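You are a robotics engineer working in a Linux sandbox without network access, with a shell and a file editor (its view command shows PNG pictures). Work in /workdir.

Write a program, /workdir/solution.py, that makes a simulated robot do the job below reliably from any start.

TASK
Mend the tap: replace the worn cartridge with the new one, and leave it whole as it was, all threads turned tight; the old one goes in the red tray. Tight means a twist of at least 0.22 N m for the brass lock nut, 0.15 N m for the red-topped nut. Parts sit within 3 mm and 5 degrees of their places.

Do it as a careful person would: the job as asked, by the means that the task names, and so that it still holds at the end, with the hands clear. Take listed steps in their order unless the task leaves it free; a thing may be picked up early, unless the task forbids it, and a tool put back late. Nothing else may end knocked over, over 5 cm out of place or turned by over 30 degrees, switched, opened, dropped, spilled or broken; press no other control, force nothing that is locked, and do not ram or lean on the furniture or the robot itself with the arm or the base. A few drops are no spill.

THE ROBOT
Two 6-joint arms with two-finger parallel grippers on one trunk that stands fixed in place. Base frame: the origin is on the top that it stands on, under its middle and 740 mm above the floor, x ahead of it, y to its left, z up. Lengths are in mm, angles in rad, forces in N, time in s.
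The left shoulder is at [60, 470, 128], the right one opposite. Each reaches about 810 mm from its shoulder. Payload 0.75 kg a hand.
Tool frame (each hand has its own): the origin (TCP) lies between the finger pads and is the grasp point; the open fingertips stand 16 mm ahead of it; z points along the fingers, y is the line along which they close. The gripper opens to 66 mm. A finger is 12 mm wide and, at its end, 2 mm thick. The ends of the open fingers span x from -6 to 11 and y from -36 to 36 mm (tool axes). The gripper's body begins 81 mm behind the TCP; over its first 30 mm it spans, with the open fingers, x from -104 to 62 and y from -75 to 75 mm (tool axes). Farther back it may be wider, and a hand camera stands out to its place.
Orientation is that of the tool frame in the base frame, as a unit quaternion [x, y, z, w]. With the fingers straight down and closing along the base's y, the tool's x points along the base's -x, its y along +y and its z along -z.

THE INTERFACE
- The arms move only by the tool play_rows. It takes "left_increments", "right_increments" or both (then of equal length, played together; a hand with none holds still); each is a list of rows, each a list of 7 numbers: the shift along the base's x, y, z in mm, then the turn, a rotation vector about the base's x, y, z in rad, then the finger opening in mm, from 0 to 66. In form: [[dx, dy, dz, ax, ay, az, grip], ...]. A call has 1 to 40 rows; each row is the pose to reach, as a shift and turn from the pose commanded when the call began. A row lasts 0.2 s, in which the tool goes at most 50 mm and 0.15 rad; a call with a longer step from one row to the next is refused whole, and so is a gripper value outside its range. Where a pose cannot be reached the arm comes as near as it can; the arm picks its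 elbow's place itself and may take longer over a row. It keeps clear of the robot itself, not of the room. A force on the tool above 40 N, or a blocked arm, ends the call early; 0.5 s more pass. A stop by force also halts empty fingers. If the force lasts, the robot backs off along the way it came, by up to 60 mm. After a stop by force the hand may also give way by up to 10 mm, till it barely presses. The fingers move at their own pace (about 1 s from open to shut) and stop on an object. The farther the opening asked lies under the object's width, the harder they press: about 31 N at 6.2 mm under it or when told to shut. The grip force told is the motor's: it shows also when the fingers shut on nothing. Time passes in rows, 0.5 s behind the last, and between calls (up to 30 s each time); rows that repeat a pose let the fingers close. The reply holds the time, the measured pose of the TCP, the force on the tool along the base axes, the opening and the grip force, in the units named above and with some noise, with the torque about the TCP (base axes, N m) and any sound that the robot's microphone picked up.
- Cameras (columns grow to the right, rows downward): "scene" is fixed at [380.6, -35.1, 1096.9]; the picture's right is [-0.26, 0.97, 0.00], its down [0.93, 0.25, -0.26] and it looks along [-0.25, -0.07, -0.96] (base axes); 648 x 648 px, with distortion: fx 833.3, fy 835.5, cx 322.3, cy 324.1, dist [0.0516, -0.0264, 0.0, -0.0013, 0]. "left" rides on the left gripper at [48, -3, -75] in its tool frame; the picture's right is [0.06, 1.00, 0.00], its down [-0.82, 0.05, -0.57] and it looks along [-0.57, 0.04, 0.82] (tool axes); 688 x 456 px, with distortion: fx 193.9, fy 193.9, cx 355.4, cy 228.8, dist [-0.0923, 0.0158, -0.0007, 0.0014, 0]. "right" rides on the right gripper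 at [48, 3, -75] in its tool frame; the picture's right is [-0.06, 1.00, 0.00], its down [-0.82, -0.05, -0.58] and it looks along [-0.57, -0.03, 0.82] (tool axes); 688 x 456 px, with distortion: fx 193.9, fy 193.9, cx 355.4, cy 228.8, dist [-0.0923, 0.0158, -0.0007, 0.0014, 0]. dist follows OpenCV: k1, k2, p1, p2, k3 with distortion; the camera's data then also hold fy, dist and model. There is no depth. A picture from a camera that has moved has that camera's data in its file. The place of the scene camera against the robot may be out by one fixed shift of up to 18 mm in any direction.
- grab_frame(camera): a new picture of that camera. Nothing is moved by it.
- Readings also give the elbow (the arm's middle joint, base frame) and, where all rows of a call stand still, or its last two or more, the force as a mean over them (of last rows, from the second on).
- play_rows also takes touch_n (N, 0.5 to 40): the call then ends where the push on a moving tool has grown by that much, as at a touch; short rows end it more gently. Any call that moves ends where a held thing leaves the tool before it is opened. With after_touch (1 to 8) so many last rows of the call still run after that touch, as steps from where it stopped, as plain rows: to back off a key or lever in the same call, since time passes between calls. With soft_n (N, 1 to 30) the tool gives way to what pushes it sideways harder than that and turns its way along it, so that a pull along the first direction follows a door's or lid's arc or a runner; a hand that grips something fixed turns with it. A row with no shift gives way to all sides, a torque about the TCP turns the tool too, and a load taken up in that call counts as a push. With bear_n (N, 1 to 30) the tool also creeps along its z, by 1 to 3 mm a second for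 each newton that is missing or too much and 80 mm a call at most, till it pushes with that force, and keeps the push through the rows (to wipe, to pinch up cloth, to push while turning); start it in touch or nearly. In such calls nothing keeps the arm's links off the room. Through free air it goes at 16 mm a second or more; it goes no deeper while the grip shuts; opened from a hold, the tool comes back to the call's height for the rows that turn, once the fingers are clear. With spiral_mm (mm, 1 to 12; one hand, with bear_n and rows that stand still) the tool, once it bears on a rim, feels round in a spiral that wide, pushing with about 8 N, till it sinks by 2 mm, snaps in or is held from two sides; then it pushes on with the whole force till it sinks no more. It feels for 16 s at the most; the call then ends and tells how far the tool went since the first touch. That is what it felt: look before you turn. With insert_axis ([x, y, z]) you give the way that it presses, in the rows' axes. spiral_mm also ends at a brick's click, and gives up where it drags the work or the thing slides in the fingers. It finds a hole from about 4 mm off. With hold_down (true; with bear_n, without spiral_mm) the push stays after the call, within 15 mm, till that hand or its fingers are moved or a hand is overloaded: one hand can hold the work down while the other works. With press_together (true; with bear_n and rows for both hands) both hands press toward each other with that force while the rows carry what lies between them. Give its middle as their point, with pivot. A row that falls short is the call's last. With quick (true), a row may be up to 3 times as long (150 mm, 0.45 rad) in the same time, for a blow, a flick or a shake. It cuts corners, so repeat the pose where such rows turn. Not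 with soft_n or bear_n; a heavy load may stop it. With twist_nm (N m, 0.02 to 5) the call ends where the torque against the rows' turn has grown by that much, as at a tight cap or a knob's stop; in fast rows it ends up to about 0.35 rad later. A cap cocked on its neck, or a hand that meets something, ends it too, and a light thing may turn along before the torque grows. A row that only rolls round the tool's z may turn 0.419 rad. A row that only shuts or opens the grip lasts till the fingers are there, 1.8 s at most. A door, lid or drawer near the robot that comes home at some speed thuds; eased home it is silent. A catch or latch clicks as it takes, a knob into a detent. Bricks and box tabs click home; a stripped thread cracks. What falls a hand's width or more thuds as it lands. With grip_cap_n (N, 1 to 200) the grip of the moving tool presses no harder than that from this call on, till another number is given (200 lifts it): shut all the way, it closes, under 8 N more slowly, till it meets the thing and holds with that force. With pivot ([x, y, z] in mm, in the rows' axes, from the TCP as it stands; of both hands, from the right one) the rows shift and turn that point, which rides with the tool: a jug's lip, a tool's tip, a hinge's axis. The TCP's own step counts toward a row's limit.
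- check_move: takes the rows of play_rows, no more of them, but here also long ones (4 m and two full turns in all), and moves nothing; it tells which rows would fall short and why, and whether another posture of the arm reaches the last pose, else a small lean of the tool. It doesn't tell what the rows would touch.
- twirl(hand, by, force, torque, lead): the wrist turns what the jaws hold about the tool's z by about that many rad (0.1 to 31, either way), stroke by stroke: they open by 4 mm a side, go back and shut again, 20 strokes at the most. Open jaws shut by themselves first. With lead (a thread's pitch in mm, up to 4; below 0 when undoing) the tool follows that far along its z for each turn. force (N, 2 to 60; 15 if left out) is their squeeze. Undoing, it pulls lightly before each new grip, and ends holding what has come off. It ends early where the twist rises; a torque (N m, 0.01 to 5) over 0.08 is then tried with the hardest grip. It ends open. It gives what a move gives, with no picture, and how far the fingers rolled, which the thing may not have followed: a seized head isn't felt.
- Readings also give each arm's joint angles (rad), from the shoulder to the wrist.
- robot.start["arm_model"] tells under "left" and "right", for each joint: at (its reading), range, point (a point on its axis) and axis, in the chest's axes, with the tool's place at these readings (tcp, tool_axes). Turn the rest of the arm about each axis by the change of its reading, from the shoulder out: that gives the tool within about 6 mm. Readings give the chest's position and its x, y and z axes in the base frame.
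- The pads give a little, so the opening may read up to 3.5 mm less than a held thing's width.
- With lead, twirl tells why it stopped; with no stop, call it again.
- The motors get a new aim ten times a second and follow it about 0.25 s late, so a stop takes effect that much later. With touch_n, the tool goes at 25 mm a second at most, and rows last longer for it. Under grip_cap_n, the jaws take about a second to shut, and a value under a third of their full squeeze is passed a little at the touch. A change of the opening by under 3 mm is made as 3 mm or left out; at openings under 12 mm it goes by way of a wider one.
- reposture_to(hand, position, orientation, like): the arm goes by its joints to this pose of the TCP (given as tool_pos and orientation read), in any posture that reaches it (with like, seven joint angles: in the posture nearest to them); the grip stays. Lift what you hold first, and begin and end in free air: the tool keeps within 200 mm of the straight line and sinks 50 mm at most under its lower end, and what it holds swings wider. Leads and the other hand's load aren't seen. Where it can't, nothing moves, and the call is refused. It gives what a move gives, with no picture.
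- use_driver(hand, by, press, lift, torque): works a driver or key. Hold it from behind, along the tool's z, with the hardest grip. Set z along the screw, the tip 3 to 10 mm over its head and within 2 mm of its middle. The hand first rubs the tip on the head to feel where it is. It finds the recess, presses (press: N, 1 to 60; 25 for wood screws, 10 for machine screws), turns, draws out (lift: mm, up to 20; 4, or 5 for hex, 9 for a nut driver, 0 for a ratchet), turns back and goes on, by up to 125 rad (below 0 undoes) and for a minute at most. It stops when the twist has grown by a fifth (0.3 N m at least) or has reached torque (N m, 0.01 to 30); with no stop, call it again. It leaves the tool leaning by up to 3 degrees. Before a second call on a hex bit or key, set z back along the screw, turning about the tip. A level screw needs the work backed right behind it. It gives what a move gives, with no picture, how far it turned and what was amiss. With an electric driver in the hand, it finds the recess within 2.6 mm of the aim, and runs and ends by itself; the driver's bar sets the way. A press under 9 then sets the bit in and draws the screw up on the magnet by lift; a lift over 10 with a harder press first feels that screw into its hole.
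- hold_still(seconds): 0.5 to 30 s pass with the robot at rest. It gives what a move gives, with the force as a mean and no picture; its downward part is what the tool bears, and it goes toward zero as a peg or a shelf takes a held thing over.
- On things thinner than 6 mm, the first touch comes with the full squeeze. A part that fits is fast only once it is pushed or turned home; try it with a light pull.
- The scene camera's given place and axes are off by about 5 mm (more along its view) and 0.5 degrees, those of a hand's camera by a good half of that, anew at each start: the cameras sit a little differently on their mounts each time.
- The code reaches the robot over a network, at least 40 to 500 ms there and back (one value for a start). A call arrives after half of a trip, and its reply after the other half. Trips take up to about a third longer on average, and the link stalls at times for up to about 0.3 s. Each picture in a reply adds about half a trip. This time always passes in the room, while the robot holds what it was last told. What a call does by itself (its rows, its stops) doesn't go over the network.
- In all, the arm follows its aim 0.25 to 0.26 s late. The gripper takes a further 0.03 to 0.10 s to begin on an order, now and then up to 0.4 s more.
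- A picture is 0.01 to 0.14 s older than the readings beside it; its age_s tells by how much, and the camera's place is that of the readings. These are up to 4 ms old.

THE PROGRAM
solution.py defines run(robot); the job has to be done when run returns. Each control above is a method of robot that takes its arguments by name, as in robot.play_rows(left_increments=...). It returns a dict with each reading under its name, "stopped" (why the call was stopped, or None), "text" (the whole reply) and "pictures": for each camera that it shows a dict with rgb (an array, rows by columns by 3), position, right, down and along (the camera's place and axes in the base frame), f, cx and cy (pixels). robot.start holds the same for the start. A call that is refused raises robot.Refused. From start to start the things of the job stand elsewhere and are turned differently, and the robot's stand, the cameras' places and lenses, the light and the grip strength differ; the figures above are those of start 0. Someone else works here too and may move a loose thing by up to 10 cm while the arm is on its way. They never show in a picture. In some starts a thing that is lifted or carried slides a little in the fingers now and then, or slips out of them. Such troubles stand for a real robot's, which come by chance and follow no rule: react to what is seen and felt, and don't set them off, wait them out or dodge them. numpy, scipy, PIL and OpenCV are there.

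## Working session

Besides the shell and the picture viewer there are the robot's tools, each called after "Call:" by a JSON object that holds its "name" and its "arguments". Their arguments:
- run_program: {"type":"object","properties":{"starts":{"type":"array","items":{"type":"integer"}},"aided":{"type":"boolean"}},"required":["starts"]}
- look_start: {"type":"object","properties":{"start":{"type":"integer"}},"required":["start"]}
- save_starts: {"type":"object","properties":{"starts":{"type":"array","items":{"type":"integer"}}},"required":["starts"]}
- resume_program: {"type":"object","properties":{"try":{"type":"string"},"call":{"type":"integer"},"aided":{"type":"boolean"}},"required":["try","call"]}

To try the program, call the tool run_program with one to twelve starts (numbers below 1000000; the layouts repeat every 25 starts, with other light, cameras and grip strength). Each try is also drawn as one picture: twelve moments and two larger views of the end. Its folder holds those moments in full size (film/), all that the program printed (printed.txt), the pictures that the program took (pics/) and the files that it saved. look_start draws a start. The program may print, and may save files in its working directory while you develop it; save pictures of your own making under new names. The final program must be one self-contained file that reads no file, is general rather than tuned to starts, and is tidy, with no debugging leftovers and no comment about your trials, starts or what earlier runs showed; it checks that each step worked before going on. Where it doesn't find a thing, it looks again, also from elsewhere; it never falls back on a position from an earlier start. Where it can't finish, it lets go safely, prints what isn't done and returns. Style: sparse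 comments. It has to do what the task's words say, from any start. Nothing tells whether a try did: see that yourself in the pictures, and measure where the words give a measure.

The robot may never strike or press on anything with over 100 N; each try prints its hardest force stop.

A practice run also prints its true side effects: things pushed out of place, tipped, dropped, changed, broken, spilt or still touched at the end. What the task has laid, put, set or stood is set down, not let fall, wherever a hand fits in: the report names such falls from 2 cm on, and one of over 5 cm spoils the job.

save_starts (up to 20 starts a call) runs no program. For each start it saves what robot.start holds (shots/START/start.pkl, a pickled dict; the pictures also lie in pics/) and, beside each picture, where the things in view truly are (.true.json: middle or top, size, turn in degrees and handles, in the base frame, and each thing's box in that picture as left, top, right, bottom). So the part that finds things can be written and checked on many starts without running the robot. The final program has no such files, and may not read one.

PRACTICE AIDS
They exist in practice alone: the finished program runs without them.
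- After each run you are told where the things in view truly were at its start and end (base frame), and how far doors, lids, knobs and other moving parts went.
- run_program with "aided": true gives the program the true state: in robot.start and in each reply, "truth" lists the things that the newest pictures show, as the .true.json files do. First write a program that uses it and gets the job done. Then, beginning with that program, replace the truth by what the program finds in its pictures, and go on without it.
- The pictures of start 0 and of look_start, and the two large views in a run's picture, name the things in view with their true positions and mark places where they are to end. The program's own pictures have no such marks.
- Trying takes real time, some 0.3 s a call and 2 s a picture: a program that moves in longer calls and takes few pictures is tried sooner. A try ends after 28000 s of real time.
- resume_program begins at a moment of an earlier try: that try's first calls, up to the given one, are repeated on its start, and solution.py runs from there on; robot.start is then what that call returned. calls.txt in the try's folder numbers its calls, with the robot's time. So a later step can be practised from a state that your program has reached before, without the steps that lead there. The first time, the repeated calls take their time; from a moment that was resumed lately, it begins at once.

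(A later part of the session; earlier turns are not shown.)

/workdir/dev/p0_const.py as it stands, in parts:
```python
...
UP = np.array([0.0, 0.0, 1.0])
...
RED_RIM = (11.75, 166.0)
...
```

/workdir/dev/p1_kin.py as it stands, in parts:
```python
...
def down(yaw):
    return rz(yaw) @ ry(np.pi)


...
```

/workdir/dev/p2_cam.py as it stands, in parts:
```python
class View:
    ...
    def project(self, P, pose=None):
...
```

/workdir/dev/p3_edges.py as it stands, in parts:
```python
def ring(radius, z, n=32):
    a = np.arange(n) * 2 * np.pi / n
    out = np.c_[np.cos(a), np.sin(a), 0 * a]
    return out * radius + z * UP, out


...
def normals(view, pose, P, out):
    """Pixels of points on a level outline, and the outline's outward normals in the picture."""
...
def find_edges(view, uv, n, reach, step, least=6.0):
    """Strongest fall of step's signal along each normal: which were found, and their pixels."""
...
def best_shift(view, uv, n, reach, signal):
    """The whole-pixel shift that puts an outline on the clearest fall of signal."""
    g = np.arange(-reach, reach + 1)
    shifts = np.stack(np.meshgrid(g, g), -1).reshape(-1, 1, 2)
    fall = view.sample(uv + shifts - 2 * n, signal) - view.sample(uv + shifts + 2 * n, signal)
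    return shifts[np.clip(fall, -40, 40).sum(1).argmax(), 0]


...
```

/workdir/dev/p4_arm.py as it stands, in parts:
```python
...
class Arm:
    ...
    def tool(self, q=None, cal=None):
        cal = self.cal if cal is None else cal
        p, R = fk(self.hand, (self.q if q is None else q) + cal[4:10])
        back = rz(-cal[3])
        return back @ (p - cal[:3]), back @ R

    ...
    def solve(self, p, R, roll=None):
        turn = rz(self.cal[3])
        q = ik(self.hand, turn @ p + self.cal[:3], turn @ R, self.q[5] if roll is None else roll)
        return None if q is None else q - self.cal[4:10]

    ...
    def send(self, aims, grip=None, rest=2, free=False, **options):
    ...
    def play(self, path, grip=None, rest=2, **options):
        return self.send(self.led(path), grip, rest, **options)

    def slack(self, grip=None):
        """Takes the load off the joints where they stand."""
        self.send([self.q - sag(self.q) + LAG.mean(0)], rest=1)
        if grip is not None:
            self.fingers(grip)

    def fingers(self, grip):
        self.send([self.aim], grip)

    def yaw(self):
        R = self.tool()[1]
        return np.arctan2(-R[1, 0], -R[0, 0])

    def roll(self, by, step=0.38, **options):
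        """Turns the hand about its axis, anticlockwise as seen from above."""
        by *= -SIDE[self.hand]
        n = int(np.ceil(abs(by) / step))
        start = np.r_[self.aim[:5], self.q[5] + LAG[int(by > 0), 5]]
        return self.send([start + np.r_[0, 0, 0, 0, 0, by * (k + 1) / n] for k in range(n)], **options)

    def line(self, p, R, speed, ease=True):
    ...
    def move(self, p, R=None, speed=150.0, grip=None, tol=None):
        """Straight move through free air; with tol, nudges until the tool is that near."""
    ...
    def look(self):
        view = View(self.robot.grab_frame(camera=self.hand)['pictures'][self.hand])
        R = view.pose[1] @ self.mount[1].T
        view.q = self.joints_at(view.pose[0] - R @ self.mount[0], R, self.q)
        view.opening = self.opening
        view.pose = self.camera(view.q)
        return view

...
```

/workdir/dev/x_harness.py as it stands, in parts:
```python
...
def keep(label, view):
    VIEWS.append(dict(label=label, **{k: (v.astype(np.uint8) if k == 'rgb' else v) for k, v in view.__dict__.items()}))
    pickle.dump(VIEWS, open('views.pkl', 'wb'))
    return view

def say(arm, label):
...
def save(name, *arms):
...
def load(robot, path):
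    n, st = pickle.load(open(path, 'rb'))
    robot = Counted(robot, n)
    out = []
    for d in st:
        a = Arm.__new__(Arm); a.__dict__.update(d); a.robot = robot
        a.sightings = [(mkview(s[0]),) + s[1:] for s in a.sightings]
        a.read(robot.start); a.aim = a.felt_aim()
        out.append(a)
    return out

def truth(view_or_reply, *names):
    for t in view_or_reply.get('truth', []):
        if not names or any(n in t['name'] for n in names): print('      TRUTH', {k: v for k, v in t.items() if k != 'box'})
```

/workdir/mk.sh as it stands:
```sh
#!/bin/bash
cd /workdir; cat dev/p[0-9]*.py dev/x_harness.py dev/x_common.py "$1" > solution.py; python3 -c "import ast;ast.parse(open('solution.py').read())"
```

View /workdir/tmp/a.png

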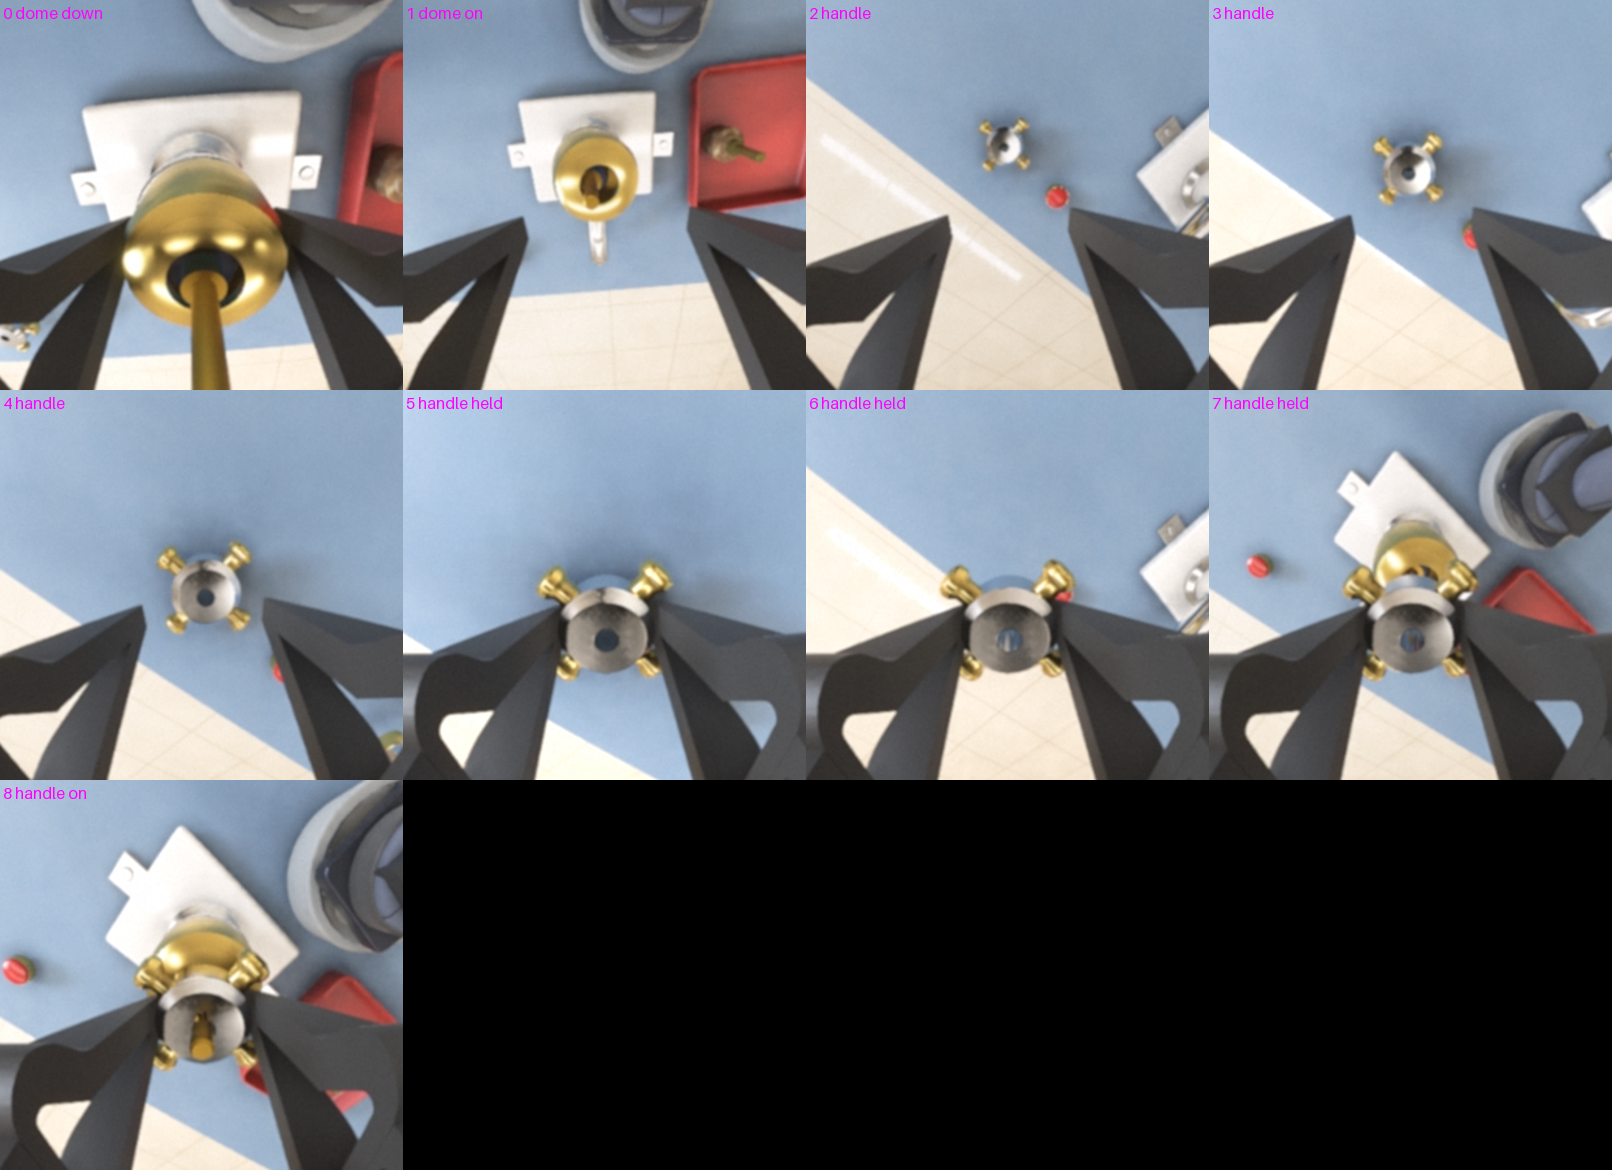

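```bash
cd /workdir; cut -c1-200 runs/011_start0/printed.txt | tail -22; cut -c1-200 runs/024_start0/printed.txt | grep -i heard; cut -c1-200 runs/010_start0/printed.txt | tail -12; grep -l heard runs/*/printed.txt; grep -h heard runs/*/printed.txt | sort | uniq -c
```

```text
#207 t=287.2 hover          p=[ 129.52 -192.83   31.68] tilt=[-0.3 -0.2] yaw=45.0 open=33.1 gf=30.4 F=[1.46 0.99 2.5 ] M=[-0.1, 0.07, -0.17] dev=[ 5.  6. -1. -1.  1.  2.] 
#208 t=288.2 lower 29.7     p=[ 128.72 -191.21   28.88] tilt=[-0.1  -0.38] yaw=45.5 open=33.1 gf=31.2 F=[-2.  -4.7  1.2] M=[-0.04, 0.13, 0.07] dev=[  3.   9. -11.   2.  -5.  10.] 
#209 t=289.2 lower 27.7     p=[ 129.84 -189.6    28.12] tilt=[ 0.02 -0.08] yaw=45.3 open=33.1 gf=31.0 F=[-1.7 -2.2  4.4] M=[-0.14, 0.0, 0.13] dev=[-8. 10. -6.  3. -4.  9.] 
#210 t=290.1 lower 25.7     p=[ 130.37 -189.01   28.02] tilt=[0.26 0.26] yaw=45.3 open=33.1 gf=30.7 F=[ 0.  -0.4 11.9] M=[0.05, 0.01, 0.1] dev=[-7. 17. 10.  2. -4.  9.] 
#211 t=291.1 lower 23.7     p=[ 130.47 -189.01   28.02] tilt=[0.26 0.26] yaw=45.1 open=33.1 gf=31.5 F=[ 0.9  1.9 18.7] M=[-0.11, 0.11, 0.06] dev=[ -7.  21.  13.   2. -11.   6.] 
#213 t=292.2 neutral        p=[ 130.36 -189.01   28.12] tilt=[0.26 0.26] yaw=45.2 open=33.1 gf=31.3 F=[3.4 5.2 0.3] M=[-0.06, -0.03, -0.15] dev=[-0.  0. -0. -0. -0.  2.] 
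#214 t=294.0 released       p=[ 130.26 -189.3    28.13] tilt=[0.15 0.22] yaw=45.2 open=50.2 gf=0.1 F=[-1.7  -0.95 -0.16] M=[0.08, -0.11, -0.02] dev=[ 1.  0.  0. -1. -2.  4.] 
SAVED s0 at call 233
#236 t=328.2 above dome     p=[  0.1    0.41 124.38] tilt=[-0.04 -0.29] yaw=0.2 open=66.1 gf=0.0 F=[ 1.7  7.6 -0.5] M=[-0.08, -0.01, 0.11] dev=[  6. -10.   8.  -1.  -2.   6.] 
#238 t=330.3 at dome        p=[  0.04   0.16 108.48] tilt=[ 0.11 -0.07] yaw=0.1 open=66.1 gf=0.1 F=[0.43 1.77 3.66] M=[-0.1, -0.02, 0.05] dev=[ 5.  9.  8.  1. -2.  6.] 
#240 t=331.8 closed         p=[ -0.06   0.66 108.39] tilt=[0.11 0.04] yaw=0.1 open=56.0 gf=30.8 F=[0.44 2.25 5.12] M=[-0.23, -0.06, 0.03] dev=[4. 9. 8. 1. 1. 6.] 
#242 t=333.3 pull 4         p=[ -0.08   0.5  112.16] tilt=[0.21 0.27] yaw=0.1 open=56.0 gf=31.2 F=[ 0.87  2.46 -4.3 ] M=[0.01, 0.0, 0.05] dev=[  3.  -9. -10.   2.   7.   4.] 
       ['heard: pop']
#243 t=334.7 pull 8         p=[ -0.18  -0.82 114.54] tilt=[0.21 0.16] yaw=0.1 open=56.0 gf=30.6 F=[-1.11  1.07 -5.61] M=[0.09, -0.04, -0.12] dev=[ -6.  -8. -18.   3.  11.  -7.] 
#244 t=336.2 pull 14        p=[  0.56  -0.57 120.73] tilt=[0.2  0.16] yaw=0.1 open=56.0 gf=31.0 F=[-1.12  0.26 -5.52] M=[0.04, -0.02, -0.09] dev=[ -5.  -8. -16.   3.  10.  -4.] 
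#245 t=337.8 pull 20        p=[ -0.36  -1.43 124.83] tilt=[0.08 0.05] yaw=0.2 open=56.0 gf=31.2 F=[ 0.75 -0.47 -5.99] M=[0.07, -0.09, 0.13] dev=[  5.  -8. -23.   1.  15.   8.] 
#246 t=339.6 pull 30        p=[ -0.32  -1.64 135.2 ] tilt=[0.17 0.16] yaw=-0.1 open=56.0 gf=31.2 F=[ 0.27 -0.39 -6.08] M=[0.12, 0.01, 0.13] dev=[  4.  -6. -25.  -0.  16.   2.] 
#247 t=341.6 pull 45        p=[ -0.42  -1.68 149.9 ] tilt=[ 0.04 -0.06] yaw=-0.0 open=56.0 gf=30.9 F=[-1.25 -0.89 -5.97] M=[0.08, -0.09, -0.11] dev=[ -6.  -8. -23.   0.  12.  -7.] 
#248 t=343.6 pull 60        p=[  1.97  -0.18 166.61] tilt=[ 0.02 -0.05] yaw=0.1 open=56.0 gf=31.2 F=[-0.99 -0.77 -5.85] M=[0.13, -0.1, -0.16] dev=[ -0. -12. -11.  -2.   5.  -0.] 
#249 t=347.0 pull 100       p=[  0.37  -1.32 205.39] tilt=[-0.12 -0.06] yaw=-0.2 open=56.0 gf=30.9 F=[ 0.66 -0.86 -6.15] M=[0.11, 0.02, 0.14] dev=[  8.  -7. -22.  -5.  11.   4.] 
SAVED s1 at call 250
#181 t=247.7 released       p=[ 129.97 -116.43   19.02] tilt=[-0.38 -1.14] yaw=-0.3 open=38.6 gf=0.0 F=[-2.06 -6.2  15.72] M=[0.29, 0.01, -0.06] dev=[  1.  14.   1.   6. -17.  -4.] 
SAVED s0 at call 190
#193 t=264.3 at handle      p=[  0.45   0.32 151.21] tilt=[ 0.17 -0.09] yaw=44.9 open=48.4 gf=0.1 F=[-0.7  0.1 -3.8] M=[-0.12, -0.08, -0.08] dev=[ -6. -10.  -7.   1.  -1.   3.] 
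#195 t=266.0 closed         p=[  1.24   0.73 151.91] tilt=[0.24 0.06] yaw=44.8 open=33.1 gf=31.3 F=[-0.13 -1.33 -1.12] M=[0.15, 0.05, 0.1] dev=[-4. -9. -6.  2. -1.  2.] 
#197 t=267.6 pull 4         p=[  0.73   0.89 152.99] tilt=[ 0.38 -0.01] yaw=44.7 open=33.1 gf=30.8 F=[ 1.47  0.02 -0.68] M=[0.11, 0.05, 0.1] dev=[  6. -15. -10.   4.   8.   4.] 
#198 t=269.1 pull 8         p=[  0.51   1.04 157.09] tilt=[ 0.38 -0.  ] yaw=44.9 open=33.1 gf=30.9 F=[ 0.17 -0.3  -6.76] M=[0.11, 0.02, -0.12] dev=[  5. -16.  -9.   4.   8.  -4.] 
#199 t=270.9 pull 14        p=[  0.67   1.29 163.7 ] tilt=[ 0.31 -0.15] yaw=45.0 open=33.1 gf=31.1 F=[ 1.36 -2.89 -6.47] M=[0.12, 0.1, 0.12] dev=[  6. -18.  -4.   3.   2.  10.] 
#200 t=272.7 pull 20        p=[  0.45   1.11 169.78] tilt=[ 0.41 -0.11] yaw=44.9 open=33.1 gf=31.0 F=[ 0.57  0.39 -5.82] M=[0.15, -0.02, 0.05] dev=[  5. -17.  -6.   5.   3.   7.] 
#201 t=274.8 pull 30        p=[  1.21   0.75 179.5 ] tilt=[ 0.19 -0.19] yaw=44.6 open=33.1 gf=30.9 F=[-0.1  -0.6  -6.37] M=[0.15, 0.06, 0.06] dev=[ -3. -17.  -6.   1.   2.   6.] 
#202 t=277.2 pull 45        p=[  0.28   0.67 194.48] tilt=[ 0.23 -0.3 ] yaw=44.7 open=33.1 gf=30.4 F=[ 1.07 -0.9  -6.33] M=[0.09, -0.02, 0.07] dev=[  6. -17.  -6.   1.   0.   5.] 
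#203 t=279.6 pull 60        p=[ -0.35   0.89 209.89] tilt=[ 0.18 -0.19] yaw=45.2 open=33.1 gf=31.0 F=[ 0.33 -1.94 -6.39] M=[0.08, 0.03, -0.09] dev=[  5. -16.  -6.   1.   1.   0.] 
SAVED s1 at call 204
runs/011_start0/printed.txt
      1        ['heard: pop']
```

```bash
cd /workdir && sed -i 's/a.read(robot.start); a.aim = a.felt_aim()/a.read(robot.start)/' dev/x_harness.py && cat > dev/e17.py <<'E'

def run(robot):
    arm, = load(robot, '/workdir/runs/023_start0/s1.pkl')
    R = down(0)
    say(arm, 'start')
    arm.slack(); say(arm, 'slack'); arm.fingers(66); say(arm, 'open')
    keep('dome down', arm.look()); truth(arm.reply, 'dome')
    arm.move((0, 0, 150), R, 40); keep('dome on', arm.look()); truth(arm.reply, 'dome')
    arm.move((0, 0, 142), R, 40, grip=32, tol=1)
    save('s0', arm)
    for z in range(138, 110, -2):
        arm.play([arm.solve(np.r_[0, 0, z], R)], rest=3); say(arm, 'push %d' % z); truth(arm.reply, 'dome')
        if 'heard' in arm.reply['text'] or arm.force[2] > 33: break
    keep('dome down', arm.look()); truth(arm.reply, 'dome')
    arm.move((0, 0, 150), R, 40, grip=66); say(arm, 'up'); keep('dome on', arm.look()); truth(arm.reply, 'dome')
    save('s1', arm)
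    arm.move((0, 0, 108.4), R, 40); arm.fingers(0); say(arm, 'closed')
    for z in range(109, 118):
        arm.play([arm.solve(np.r_[0, 0, z], R)], rest=3); say(arm, 'pull %d' % z)
E
./mk.sh dev/e17.py
```

```text
(no output)
```

Call:
{"name": "resume_program", "arguments": {"try": "023_start0", "call": 614, "aided": true}}

```text
start 0: the program ran to its end; ended at 982 s after 30 calls; force stops 0; side effects: tap cover is still touched; picture: runs/025_start0/film.png
truly, at the start (base frame, mm): new cartridge middle [116.0, -299.0, 44.0], turned 72.0 degrees; cross handle middle [115.0, -50.0, 138.0], turned 90.0 degrees; gold dome cover middle [115.0, -50.0, 99.0], turned 90.0 degrees; red-topped nut top [-135.0, -50.0, 0.0], turned 90.0 degrees; scrap tray top [112.0, 124.0, 4.0], turned 96.0 degrees
truly, at the end (base frame, mm): new cartridge middle [115.0, -51.0, 120.0], turned 72.0 degrees; cross handle middle [238.0, -244.0, 14.0], turned 90.0 degrees; brass lock nut middle [115.0, -50.0, 95.0], turned -129.0 degrees; gold dome cover middle [115.0, -51.0, 106.0], turned 90.0 degrees; red-topped nut top [-135.0, -50.0, 0.0], turned 90.0 degrees; worn cartridge middle [113.0, 84.0, 48.0], turned 90.0 degrees; scrap tray top [112.0, 123.0, 4.0], turned 96.0 degrees; red tray middle [112.0, 123.0, 15.0], turned 96.0 degrees; tap leaflet middle [-222.0, -188.0, 133.0], turned 94.0 degrees
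.  -2. -23.   5.] 
       ['heard: snap']
      TRUTH {'name': 'gold dome cover', 'centre': [115.0, -50.0, 99.0], 'size': [57.0, 57.0, 40.0], 'yaw': 90.0, 'tilt': 0, 'foot_top_z': [79.0, 119.0]}
      TRUTH {'name': 'gold dome cover', 'centre': [115.0, -50.0, 99.0], 'size': [57.0, 57.0, 40.0], 'yaw': 90.0, 'tilt': 0, 'foot_top_z': [79.0, 119.0]}
#632 t=965.0 up             p=[ -0.85  -0.2  151.14] tilt=[-0.08 -0.29] yaw=0.0 open=66.1 gf=0.1 F=[-1.67 -9.74 -3.02] M=[0.14, 0.07, -0.05] dev=[-5.  5. -6. -2. -3. -5.] 
      TRUTH {'name': 'gold dome cover', 'centre': [115.0, -50.0, 99.0], 'size': [57.0, 57.0, 40.0], 'yaw': 90.0, 'tilt': 0, 'foot_top_z': [79.0, 119.0]}
SAVED s1 at call 633
#635 t=969.4 closed         p=[  1.04   0.5  108.7 ] tilt=[-0.01  0.17] yaw=0.3 open=56.0 gf=31.0 F=[-0.63  4.78  4.79] M=[-0.32, -0.11, -0.15] dev=[-2.  8.  5. -3.  4. -0.] 
#636 t=970.7 pull 109       p=[  1.04   0.5  108.6 ] tilt=[-0.01  0.17] yaw=0.1 open=56.0 gf=30.6 F=[ 0.64 -2.83  1.16] M=[-0.28, 0.05, 0.18] dev=[  8.   6. -10.  -2.   6.  10.] 
#637 t=972.1 pull 110       p=[  0.94   0.5  108.6 ] tilt=[-0.01  0.17] yaw=0.1 open=56.0 gf=30.2 F=[ 2.01  8.64 -2.77] M=[-0.61, 0.16, 0.13] dev=[  8. -13. -12.  -2.   9.  10.] 
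#638 t=973.5 pull 111       p=[  0.94   0.5  108.6 ] tilt=[-0.01  0.17] yaw=0.1 open=56.0 gf=30.9 F=[ 2.16  6.63 -5.27] M=[-0.49, 0.11, 0.19] dev=[  8. -14. -14.  -2.  12.  10.] 
#639 t=974.9 pull 112       p=[  0.93   0.76 110.98] tilt=[0.1  0.51] yaw=0.1 open=56.0 gf=30.7 F=[ 0.96  0.67 -3.75] M=[-0.01, 0.0, 0.1] dev=[  7. -10. -16.  -0.  15.   9.] 
       ['heard: pop']
#640 t=976.3 pull 113       p=[  0.62   0.46 111.19] tilt=[-0.01  0.16] yaw=-0.0 open=56.0 gf=30.5 F=[-0.83 -9.71 -2.36] M=[0.07, -0.12, 0.0] dev=[  7.   5. -13.   1.  10.   7.] 
#641 t=977.6 pull 114       p=[  0.8    0.75 112.4 ] tilt=[-0.02  0.16] yaw=-0.0 open=56.0 gf=30.9 F=[ 0.8   0.93 -4.37] M=[-0.13, 0.0, 0.06] dev=[  8. -14. -11.  -2.   9.   8.] 
#642 t=979.0 pull 115       p=[  0.9    0.55 112.99] tilt=[-0.02  0.16] yaw=-0.0 open=56.0 gf=30.8 F=[ 0.3   0.   -5.16] M=[0.03, -0.02, 0.07] dev=[  8. -14. -13.  -2.  10.   8.] 
#643 t=980.4 pull 116       p=[  0.7    0.23 113.79] tilt=[-0.02  0.16] yaw=-0.0 open=56.0 gf=30.6 F=[ 0.39 -0.23 -6.2 ] M=[0.1, -0.04, 0.03] dev=[  7. -13. -15.  -2.  12.   8.] 
#644 t=981.8 pull 117       p=[  0.5   -0.19 115.08] tilt=[-0.02  0.16] yaw=-0.0 open=56.0 gf=30.8 F=[ 0.4  -0.82 -6.04] M=[0.07, -0.02, 0.13] dev=[  7. -11. -17.  -2.  11.   8.]
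```

```bash
cd /workdir && cut -c1-180 runs/025_start0/printed.txt
```

```text
#614 t=941.6 start          p=[ -0.75   1.07 107.12] tilt=[-0.12  0.27] yaw=-0.1 open=56.0 gf=30.9 F=[-0.6 -0.7 17.4] M=[-0.42, 0.21, 0.03] dev=[ -6.  16.  25.  -4. -25.   5.] 
       ['taken']
#615 t=942.8 slack          p=[ -0.95   0.06 107.51] tilt=[-0.12  0.04] yaw=-0.0 open=56.0 gf=30.8 F=[-1.  -7.7 -2.8] M=[0.14, 0.03, 0.03] dev=[-0. -1. -1.  0. -5. -0.] 
#616 t=945.0 open           p=[ -0.85   0.55 107.5 ] tilt=[-0.01  0.15] yaw=-0.1 open=65.8 gf=0.0 F=[ 0.28 -1.55  0.12] M=[0.11, 0.07, -0.01] dev=[-1. -1. -1.  2. -3. -2.] 
      TRUTH {'name': 'gold dome cover', 'centre': [115.0, -50.0, 100.0], 'size': [57.0, 57.0, 40.0], 'yaw': 90.0, 'tilt': 0, 'foot_top_z': [80.0, 120.0]}
      TRUTH {'name': 'gold dome cover', 'centre': [115.0, -50.0, 100.0], 'size': [57.0, 57.0, 40.0], 'yaw': 90.0, 'tilt': 0, 'foot_top_z': [80.0, 120.0]}
SAVED s0 at call 621
#622 t=952.3 push 138       p=[ -0.27  -0.16 138.33] tilt=[ 0.05 -0.06] yaw=0.3 open=31.9 gf=0.1 F=[-0.6   1.43  2.25] M=[0.11, -0.12, -0.03] dev=[-7.  7.  8.  2. -4. -3.] 
      TRUTH {'name': 'gold dome cover', 'centre': [115.0, -50.0, 100.0], 'size': [57.0, 57.0, 40.0], 'yaw': 90.0, 'tilt': 0, 'foot_top_z': [80.0, 120.0]}
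#623 t=953.7 push 136       p=[ -0.37  -0.16 137.83] tilt=[ 0.05 -0.06] yaw=0.1 open=31.9 gf=0.0 F=[0.08 2.41 5.73] M=[-0.06, -0.04, 0.08] dev=[-7.  8. 12.  2. -8.  7.] 
      TRUTH {'name': 'gold dome cover', 'centre': [115.0, -50.0, 100.0], 'size': [57.0, 57.0, 40.0], 'yaw': 90.0, 'tilt': 0, 'foot_top_z': [80.0, 120.0]}
#624 t=955.1 push 134       p=[ -0.27  -0.14 137.95] tilt=[-0.06  0.05] yaw=0.1 open=31.9 gf=0.0 F=[ 0.12  3.78 10.85] M=[-0.26, 0.01, 0.07] dev=[ -6.  11.  15.  -0. -12.   9.] 
      TRUTH {'name': 'gold dome cover', 'centre': [115.0, -50.0, 100.0], 'size': [57.0, 57.0, 40.0], 'yaw': 90.0, 'tilt': 0, 'foot_top_z': [80.0, 120.0]}
#625 t=956.4 push 132       p=[ -0.26  -0.04 137.95] tilt=[-0.06  0.17] yaw=0.1 open=31.9 gf=0.1 F=[-0.36  3.45 13.31] M=[-0.34, 0.04, 0.03] dev=[ -6.  13.  18.  -2. -16.   9.] 
      TRUTH {'name': 'gold dome cover', 'centre': [115.0, -49.0, 100.0], 'size': [57.0, 57.0, 40.0], 'yaw': 90.0, 'tilt': 0, 'foot_top_z': [80.0, 120.0]}
#626 t=957.8 push 130       p=[ -0.35  -0.24 137.86] tilt=[-0.17  0.4 ] yaw=0.1 open=31.9 gf=1.0 F=[-0.41  3.66 14.99] M=[-0.41, 0.03, 0.06] dev=[ -5.  18.  18.  -5. -17.  10.] 
      TRUTH {'name': 'gold dome cover', 'centre': [115.0, -49.0, 100.0], 'size': [57.0, 57.0, 40.0], 'yaw': 90.0, 'tilt': 0, 'foot_top_z': [80.0, 120.0]}
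#627 t=959.2 push 128       p=[ -0.44  -0.25 137.74] tilt=[-0.06  0.62] yaw=0.0 open=32.2 gf=1.6 F=[ 1.48  2.77 16.74] M=[-0.43, 0.17, 0.09] dev=[  6.  22.  18.  -3. -17.   7.] 
      TRUTH {'name': 'gold dome cover', 'centre': [115.0, -49.0, 100.0], 'size': [57.0, 57.0, 40.0], 'yaw': 90.0, 'tilt': 0, 'foot_top_z': [80.0, 120.0]}
#628 t=960.6 push 126       p=[ -0.54  -0.25 137.74] tilt=[-0.06  0.62] yaw=0.0 open=32.2 gf=1.0 F=[ 0.7  -2.3  16.72] M=[-0.46, 0.16, 0.07] dev=[  5.  24.  22.  -3. -23.   7.] 
      TRUTH {'name': 'gold dome cover', 'centre': [115.0, -49.0, 100.0], 'size': [57.0, 57.0, 40.0], 'yaw': 90.0, 'tilt': 1, 'foot_top_z': [80.0, 120.0]}
#629 t=962.0 push 124       p=[ -0.64   0.05 137.54] tilt=[-0.06  0.74] yaw=0.0 open=32.5 gf=2.6 F=[ 0.71 -0.83 20.63] M=[-0.57, 0.15, 0.08] dev=[  5.  26.  26.  -3. -27.   6.] 
      TRUTH {'name': 'gold dome cover', 'centre': [115.0, -49.0, 100.0], 'size': [57.0, 57.0, 40.0], 'yaw': 90.0, 'tilt': 1, 'foot_top_z': [79.0, 120.0]}
#630 t=963.4 push 122       p=[ -0.52  -0.36 137.02] tilt=[0.06 1.08] yaw=-0.0 open=33.1 gf=3.4 F=[-0.41 -1.35 22.  ] M=[-0.75, 0.11, 0.09] dev=[ -6.  33.  21.  -2. -23.   5.] 
       ['heard: snap']
      TRUTH {'name': 'gold dome cover', 'centre': [115.0, -50.0, 99.0], 'size': [57.0, 57.0, 40.0], 'yaw': 90.0, 'tilt': 0, 'foot_top_z': [79.0, 119.0]}
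      TRUTH {'name': 'gold dome cover', 'centre': [115.0, -50.0, 99.0], 'size': [57.0, 57.0, 40.0], 'yaw': 90.0, 'tilt': 0, 'foot_top_z': [79.0, 119.0]}
#632 t=965.0 up             p=[ -0.85  -0.2  151.14] tilt=[-0.08 -0.29] yaw=0.0 open=66.1 gf=0.1 F=[-1.67 -9.74 -3.02] M=[0.14, 0.07, -0.05] dev=[-5.  5. -6. -2. -3. -5.] 
      TRUTH {'name': 'gold dome cover', 'centre': [115.0, -50.0, 99.0], 'size': [57.0, 57.0, 40.0], 'yaw': 90.0, 'tilt': 0, 'foot_top_z': [79.0, 119.0]}
SAVED s1 at call 633
#635 t=969.4 closed         p=[  1.04   0.5  108.7 ] tilt=[-0.01  0.17] yaw=0.3 open=56.0 gf=31.0 F=[-0.63  4.78  4.79] M=[-0.32, -0.11, -0.15] dev=[-2.  8.  5. -3.  4. -0.] 
#636 t=970.7 pull 109       p=[  1.04   0.5  108.6 ] tilt=[-0.01  0.17] yaw=0.1 open=56.0 gf=30.6 F=[ 0.64 -2.83  1.16] M=[-0.28, 0.05, 0.18] dev=[  8.   6. -10.  -2.   6.  10.] 
#637 t=972.1 pull 110       p=[  0.94   0.5  108.6 ] tilt=[-0.01  0.17] yaw=0.1 open=56.0 gf=30.2 F=[ 2.01  8.64 -2.77] M=[-0.61, 0.16, 0.13] dev=[  8. -13. -12.  -2.   9.  10.] 
#638 t=973.5 pull 111       p=[  0.94   0.5  108.6 ] tilt=[-0.01  0.17] yaw=0.1 open=56.0 gf=30.9 F=[ 2.16  6.63 -5.27] M=[-0.49, 0.11, 0.19] dev=[  8. -14. -14.  -2.  12.  10.] 
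#639 t=974.9 pull 112       p=[  0.93   0.76 110.98] tilt=[0.1  0.51] yaw=0.1 open=56.0 gf=30.7 F=[ 0.96  0.67 -3.75] M=[-0.01, 0.0, 0.1] dev=[  7. -10. -16.  -0.  15.   9.] 
       ['heard: pop']
#640 t=976.3 pull 113       p=[  0.62   0.46 111.19] tilt=[-0.01  0.16] yaw=-0.0 open=56.0 gf=30.5 F=[-0.83 -9.71 -2.36] M=[0.07, -0.12, 0.0] dev=[  7.   5. -13.   1.  10.   7.] 
#641 t=977.6 pull 114       p=[  0.8    0.75 112.4 ] tilt=[-0.02  0.16] yaw=-0.0 open=56.0 gf=30.9 F=[ 0.8   0.93 -4.37] M=[-0.13, 0.0, 0.06] dev=[  8. -14. -11.  -2.   9.   8.] 
#642 t=979.0 pull 115       p=[  0.9    0.55 112.99] tilt=[-0.02  0.16] yaw=-0.0 open=56.0 gf=30.8 F=[ 0.3   0.   -5.16] M=[0.03, -0.02, 0.07] dev=[  8. -14. -13.  -2.  10.   8.] 
#643 t=980.4 pull 116       p=[  0.7    0.23 113.79] tilt=[-0.02  0.16] yaw=-0.0 open=56.0 gf=30.6 F=[ 0.39 -0.23 -6.2 ] M=[0.1, -0.04, 0.03] dev=[  7. -13. -15.  -2.  12.   8.] 
#644 t=981.8 pull 117       p=[  0.5   -0.19 115.08] tilt=[-0.02  0.16] yaw=-0.0 open=56.0 gf=30.8 F=[ 0.4  -0.82 -6.04] M=[0.07, -0.02, 0.13] dev=[  7. -11. -17.  -2.  11.   8.] 
```

```bash
cd /workdir && cat > dev/e18.py <<'E'

def rimfit(v, x, search=30):
    x = np.array(x, float)
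    P0, out = ring(RED_RIM[0], 0)
    for search, reach in ((search, 4), (0, 2)):
        uv, n = normals(v, v.pose, P0 + x, out)
        if search: uv += best_shift(v, uv, n, search, v.rgb[..., 0] - v.rgb[..., 1])
        ok, uv = find_edges(v, uv, n, reach, red_step)
        x[:2] = least_squares(lambda y: ((v.project(P0[ok] + np.r_[y, x[2]]) - uv[ok]) * n[ok]).sum(1), x[:2], loss='soft_l1', f_scale=0.4).x
    return x, ok.sum()

def run(robot):
    arm, = load(robot, '/workdir/runs/024_start0/s2.pkl')
    arm.slack(48); arm.move((0, 0, 200), None, 60)
    R = down(0)
    x = np.array([130, -113, 13.5])
    for z in (200, 120, 55):
        arm.move((*x[:2], z), R, grip=40); x, n = rimfit(keep('red', arm.look()), x); print(x, n)
    arm.move((*x[:2], 40), R, 40, tol=0.7)
    arm.move((*x[:2], 19.3), R, 30); say(arm, 'at nut'); arm.fingers(0); say(arm, 'closed'); keep('red held', arm.look())
    arm.move((*x[:2], 210), R); R = down(1.5); arm.move((0, 0, 200), R, tol=1); keep('red held', arm.look())
    save('s0', arm)
    for off in [(3, 0), (0, -2), (0, 0)]:
        arm.move((*off, 190), R, 30, tol=0.7); say(arm, 'hover %s' % (off,))
        arm.move((*off, 178), R, 12); say(arm, 'down')
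    arm.move((0, 0, 172.5), R, 10); say(arm, 'down'); keep('red on', arm.look())
    save('s1', arm)
    total = 0
    for k in range(9):
        y0 = arm.yaw()
        stop = arm.roll(-2.6, step=0.38 if k < 6 else 0.06, **({} if k < 6 else dict(twist_nm=0.08))) if k < 6 else arm.roll(-2.2, step=0.06, twist_nm=0.08)
        total += y0 - arm.yaw(); say(arm, 'turned %.1f' % total)
        if stop: break
        arm.slack(36)
        arm.roll(1.5 - arm.yaw(), free=True)
        arm.move((0, 0, 172), down(1.5), tol=1.5)
        arm.fingers(0)
        p, R = arm.tool(); arm.play(arm.line(p - 1.5 * UP, R, 20)); say(arm, 'regrip')
    keep('seated', arm.look())
    save('s2', arm)
    for k in range(30):
        arm.send([arm.aim + np.r_[0, 0, 0, 0, 0, 0.006 if k < 16 else 0.03]], rest=2); say(arm, 'tighten')
    save('s3', arm)
    arm.slack(); say(arm, 'slack')
    for k in range(16):
        arm.send([arm.aim - np.r_[0, 0, 0, 0, 0, 0.005 if k < 12 else 0.03]], rest=2); say(arm, 'undo')
E
./mk.sh dev/e18.py
```

```text
(no output)
```

Call:
{"name": "resume_program", "arguments": {"try": "024_start0", "call": 666, "aided": true}}

```text
start 0: the program ran to its end; ended at 1226 s after 133 calls; force stops 0; side effects: tap top is still touched; picture: runs/026_start0/film.png
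truly, at the start (base frame, mm): new cartridge middle [116.0, -299.0, 44.0], turned 72.0 degrees; cross handle middle [115.0, -50.0, 138.0], turned 90.0 degrees; gold dome cover middle [115.0, -50.0, 99.0], turned 90.0 degrees; red-topped nut top [-135.0, -50.0, 0.0], turned 90.0 degrees; scrap tray top [112.0, 124.0, 4.0], turned 96.0 degrees
truly, at the end (base frame, mm): cross handle middle [115.0, -51.0, 138.0], turned 89.0 degrees; gold dome cover middle [115.0, -50.0, 100.0], turned 94.0 degrees; red-topped nut top [-135.0, -50.0, 0.0], turned 90.0 degrees; worn cartridge middle [113.0, 84.0, 48.0], turned 90.0 degrees; scrap tray top [112.0, 123.0, 4.0], turned 96.0 degrees; red tray middle [112.0, 123.0, 15.0], turned 96.0 degrees; tap leaflet middle [-222.0, -188.0, 133.0], turned 94.0 degrees
4.  1. -2. -2. -1.] 
#786 t=1209.9 undo           p=[ -0.85   0.3  171.74] tilt=[-0.24  0.1 ] yaw=-4.1 open=23.5 gf=31.6 F=[ 0.07  0.37 -2.9 ] M=[0.19, -0.07, -0.13] dev=[ 0. -4.  0. -2. -2. -5.] 
#787 t=1211.1 undo           p=[ -0.85   0.2  171.74] tilt=[-0.23  0.11] yaw=-3.7 open=23.5 gf=30.8 F=[-0.22 -0.23 -3.93] M=[0.26, -0.06, -0.1] dev=[ 0. -3. -0. -2. -2. -2.] 
#788 t=1212.3 undo           p=[ -0.95   0.2  171.74] tilt=[-0.23  0.11] yaw=-3.5 open=23.5 gf=30.9 F=[-0.54 -0.14 -3.53] M=[0.1, -0.02, -0.11] dev=[-0. -3. -0. -2. -2. -5.] 
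#789 t=1213.5 undo           p=[ -0.94   0.18 171.71] tilt=[-0.    0.11] yaw=-3.2 open=23.5 gf=31.5 F=[ 0.4   2.74 -1.44] M=[0.07, 0.09, -0.2] dev=[-2. -3. -1.  2. -1. -6.] 
#790 t=1214.6 undo           p=[ -0.94   0.18 171.71] tilt=[-0.    0.11] yaw=-3.2 open=23.2 gf=31.0 F=[ 0.12  3.38 -1.23] M=[-0.14, 0.09, -0.14] dev=[ -2.  -3.  -1.   2.  -1. -11.] 
#791 t=1215.8 undo           p=[ -1.04   0.17 171.71] tilt=[0.   0.12] yaw=-2.6 open=23.2 gf=30.6 F=[-0.28 -0.19 -3.66] M=[0.18, -0.02, -0.18] dev=[-2. -3. -1.  2. -1. -6.] 
#792 t=1217.0 undo           p=[ -1.04   0.17 171.71] tilt=[0.   0.12] yaw=-2.4 open=23.2 gf=30.9 F=[ 0.14  4.91 -0.36] M=[0.09, -0.06, -0.14] dev=[-2. -3. -1.  2. -1. -7.] 
#793 t=1218.2 undo           p=[ -1.14   0.18 171.82] tilt=[-0.11  0.13] yaw=-1.9 open=23.2 gf=31.0 F=[-0.12  4.65 -0.93] M=[0.11, -0.06, -0.23] dev=[-2. -3. -1.  0. -1. -3.] 
#794 t=1219.4 undo           p=[ -1.14   0.17 171.81] tilt=[0.   0.13] yaw=-1.8 open=23.2 gf=31.8 F=[-0.36 -0.27 -3.81] M=[0.26, -0.08, -0.17] dev=[-2. -2. -1.  2. -1. -8.] 
#795 t=1220.8 undo           p=[ -1.15   0.18 171.82] tilt=[-0.11  0.03] yaw=-1.5 open=23.2 gf=31.0 F=[-0.46 -0.37 -3.73] M=[0.24, -0.05, -0.21] dev=[-2. -4.  1.  0. -4. -6.] 
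#796 t=1222.0 undo           p=[ -1.54   0.17 171.82] tilt=[-0.1   0.16] yaw=-0.1 open=23.2 gf=31.0 F=[ 0.14  2.03 -2.05] M=[0.12, -0.02, -0.3] dev=[ -2.  -2.  -2.   0.  -1. -13.] 
#797 t=1223.1 undo           p=[ -1.54   0.17 171.82] tilt=[-0.09  0.08] yaw=1.7 open=23.2 gf=30.7 F=[-0.6   0.56 -2.91] M=[0.04, -0.15, -0.3] dev=[ -3.  -3.  -0.   1.  -2. -11.] 
#798 t=1224.3 undo           p=[ -1.44   0.17 171.82] tilt=[-0.08  0.11] yaw=3.5 open=23.2 gf=31.2 F=[-0.27  1.93 -1.05] M=[-0.06, -0.04, -0.36] dev=[ -2.  -3.  -1.   1.  -2. -11.] 
#799 t=1225.5 undo           p=[ -1.44   0.07 171.91] tilt=[-0.07  0.13] yaw=4.9 open=23.2 gf=30.0 F=[-1.21 -1.4  -3.94] M=[0.0, -0.07, -0.36] dev=[ -2.  -2.  -1.   1.  -1. -15.]
```

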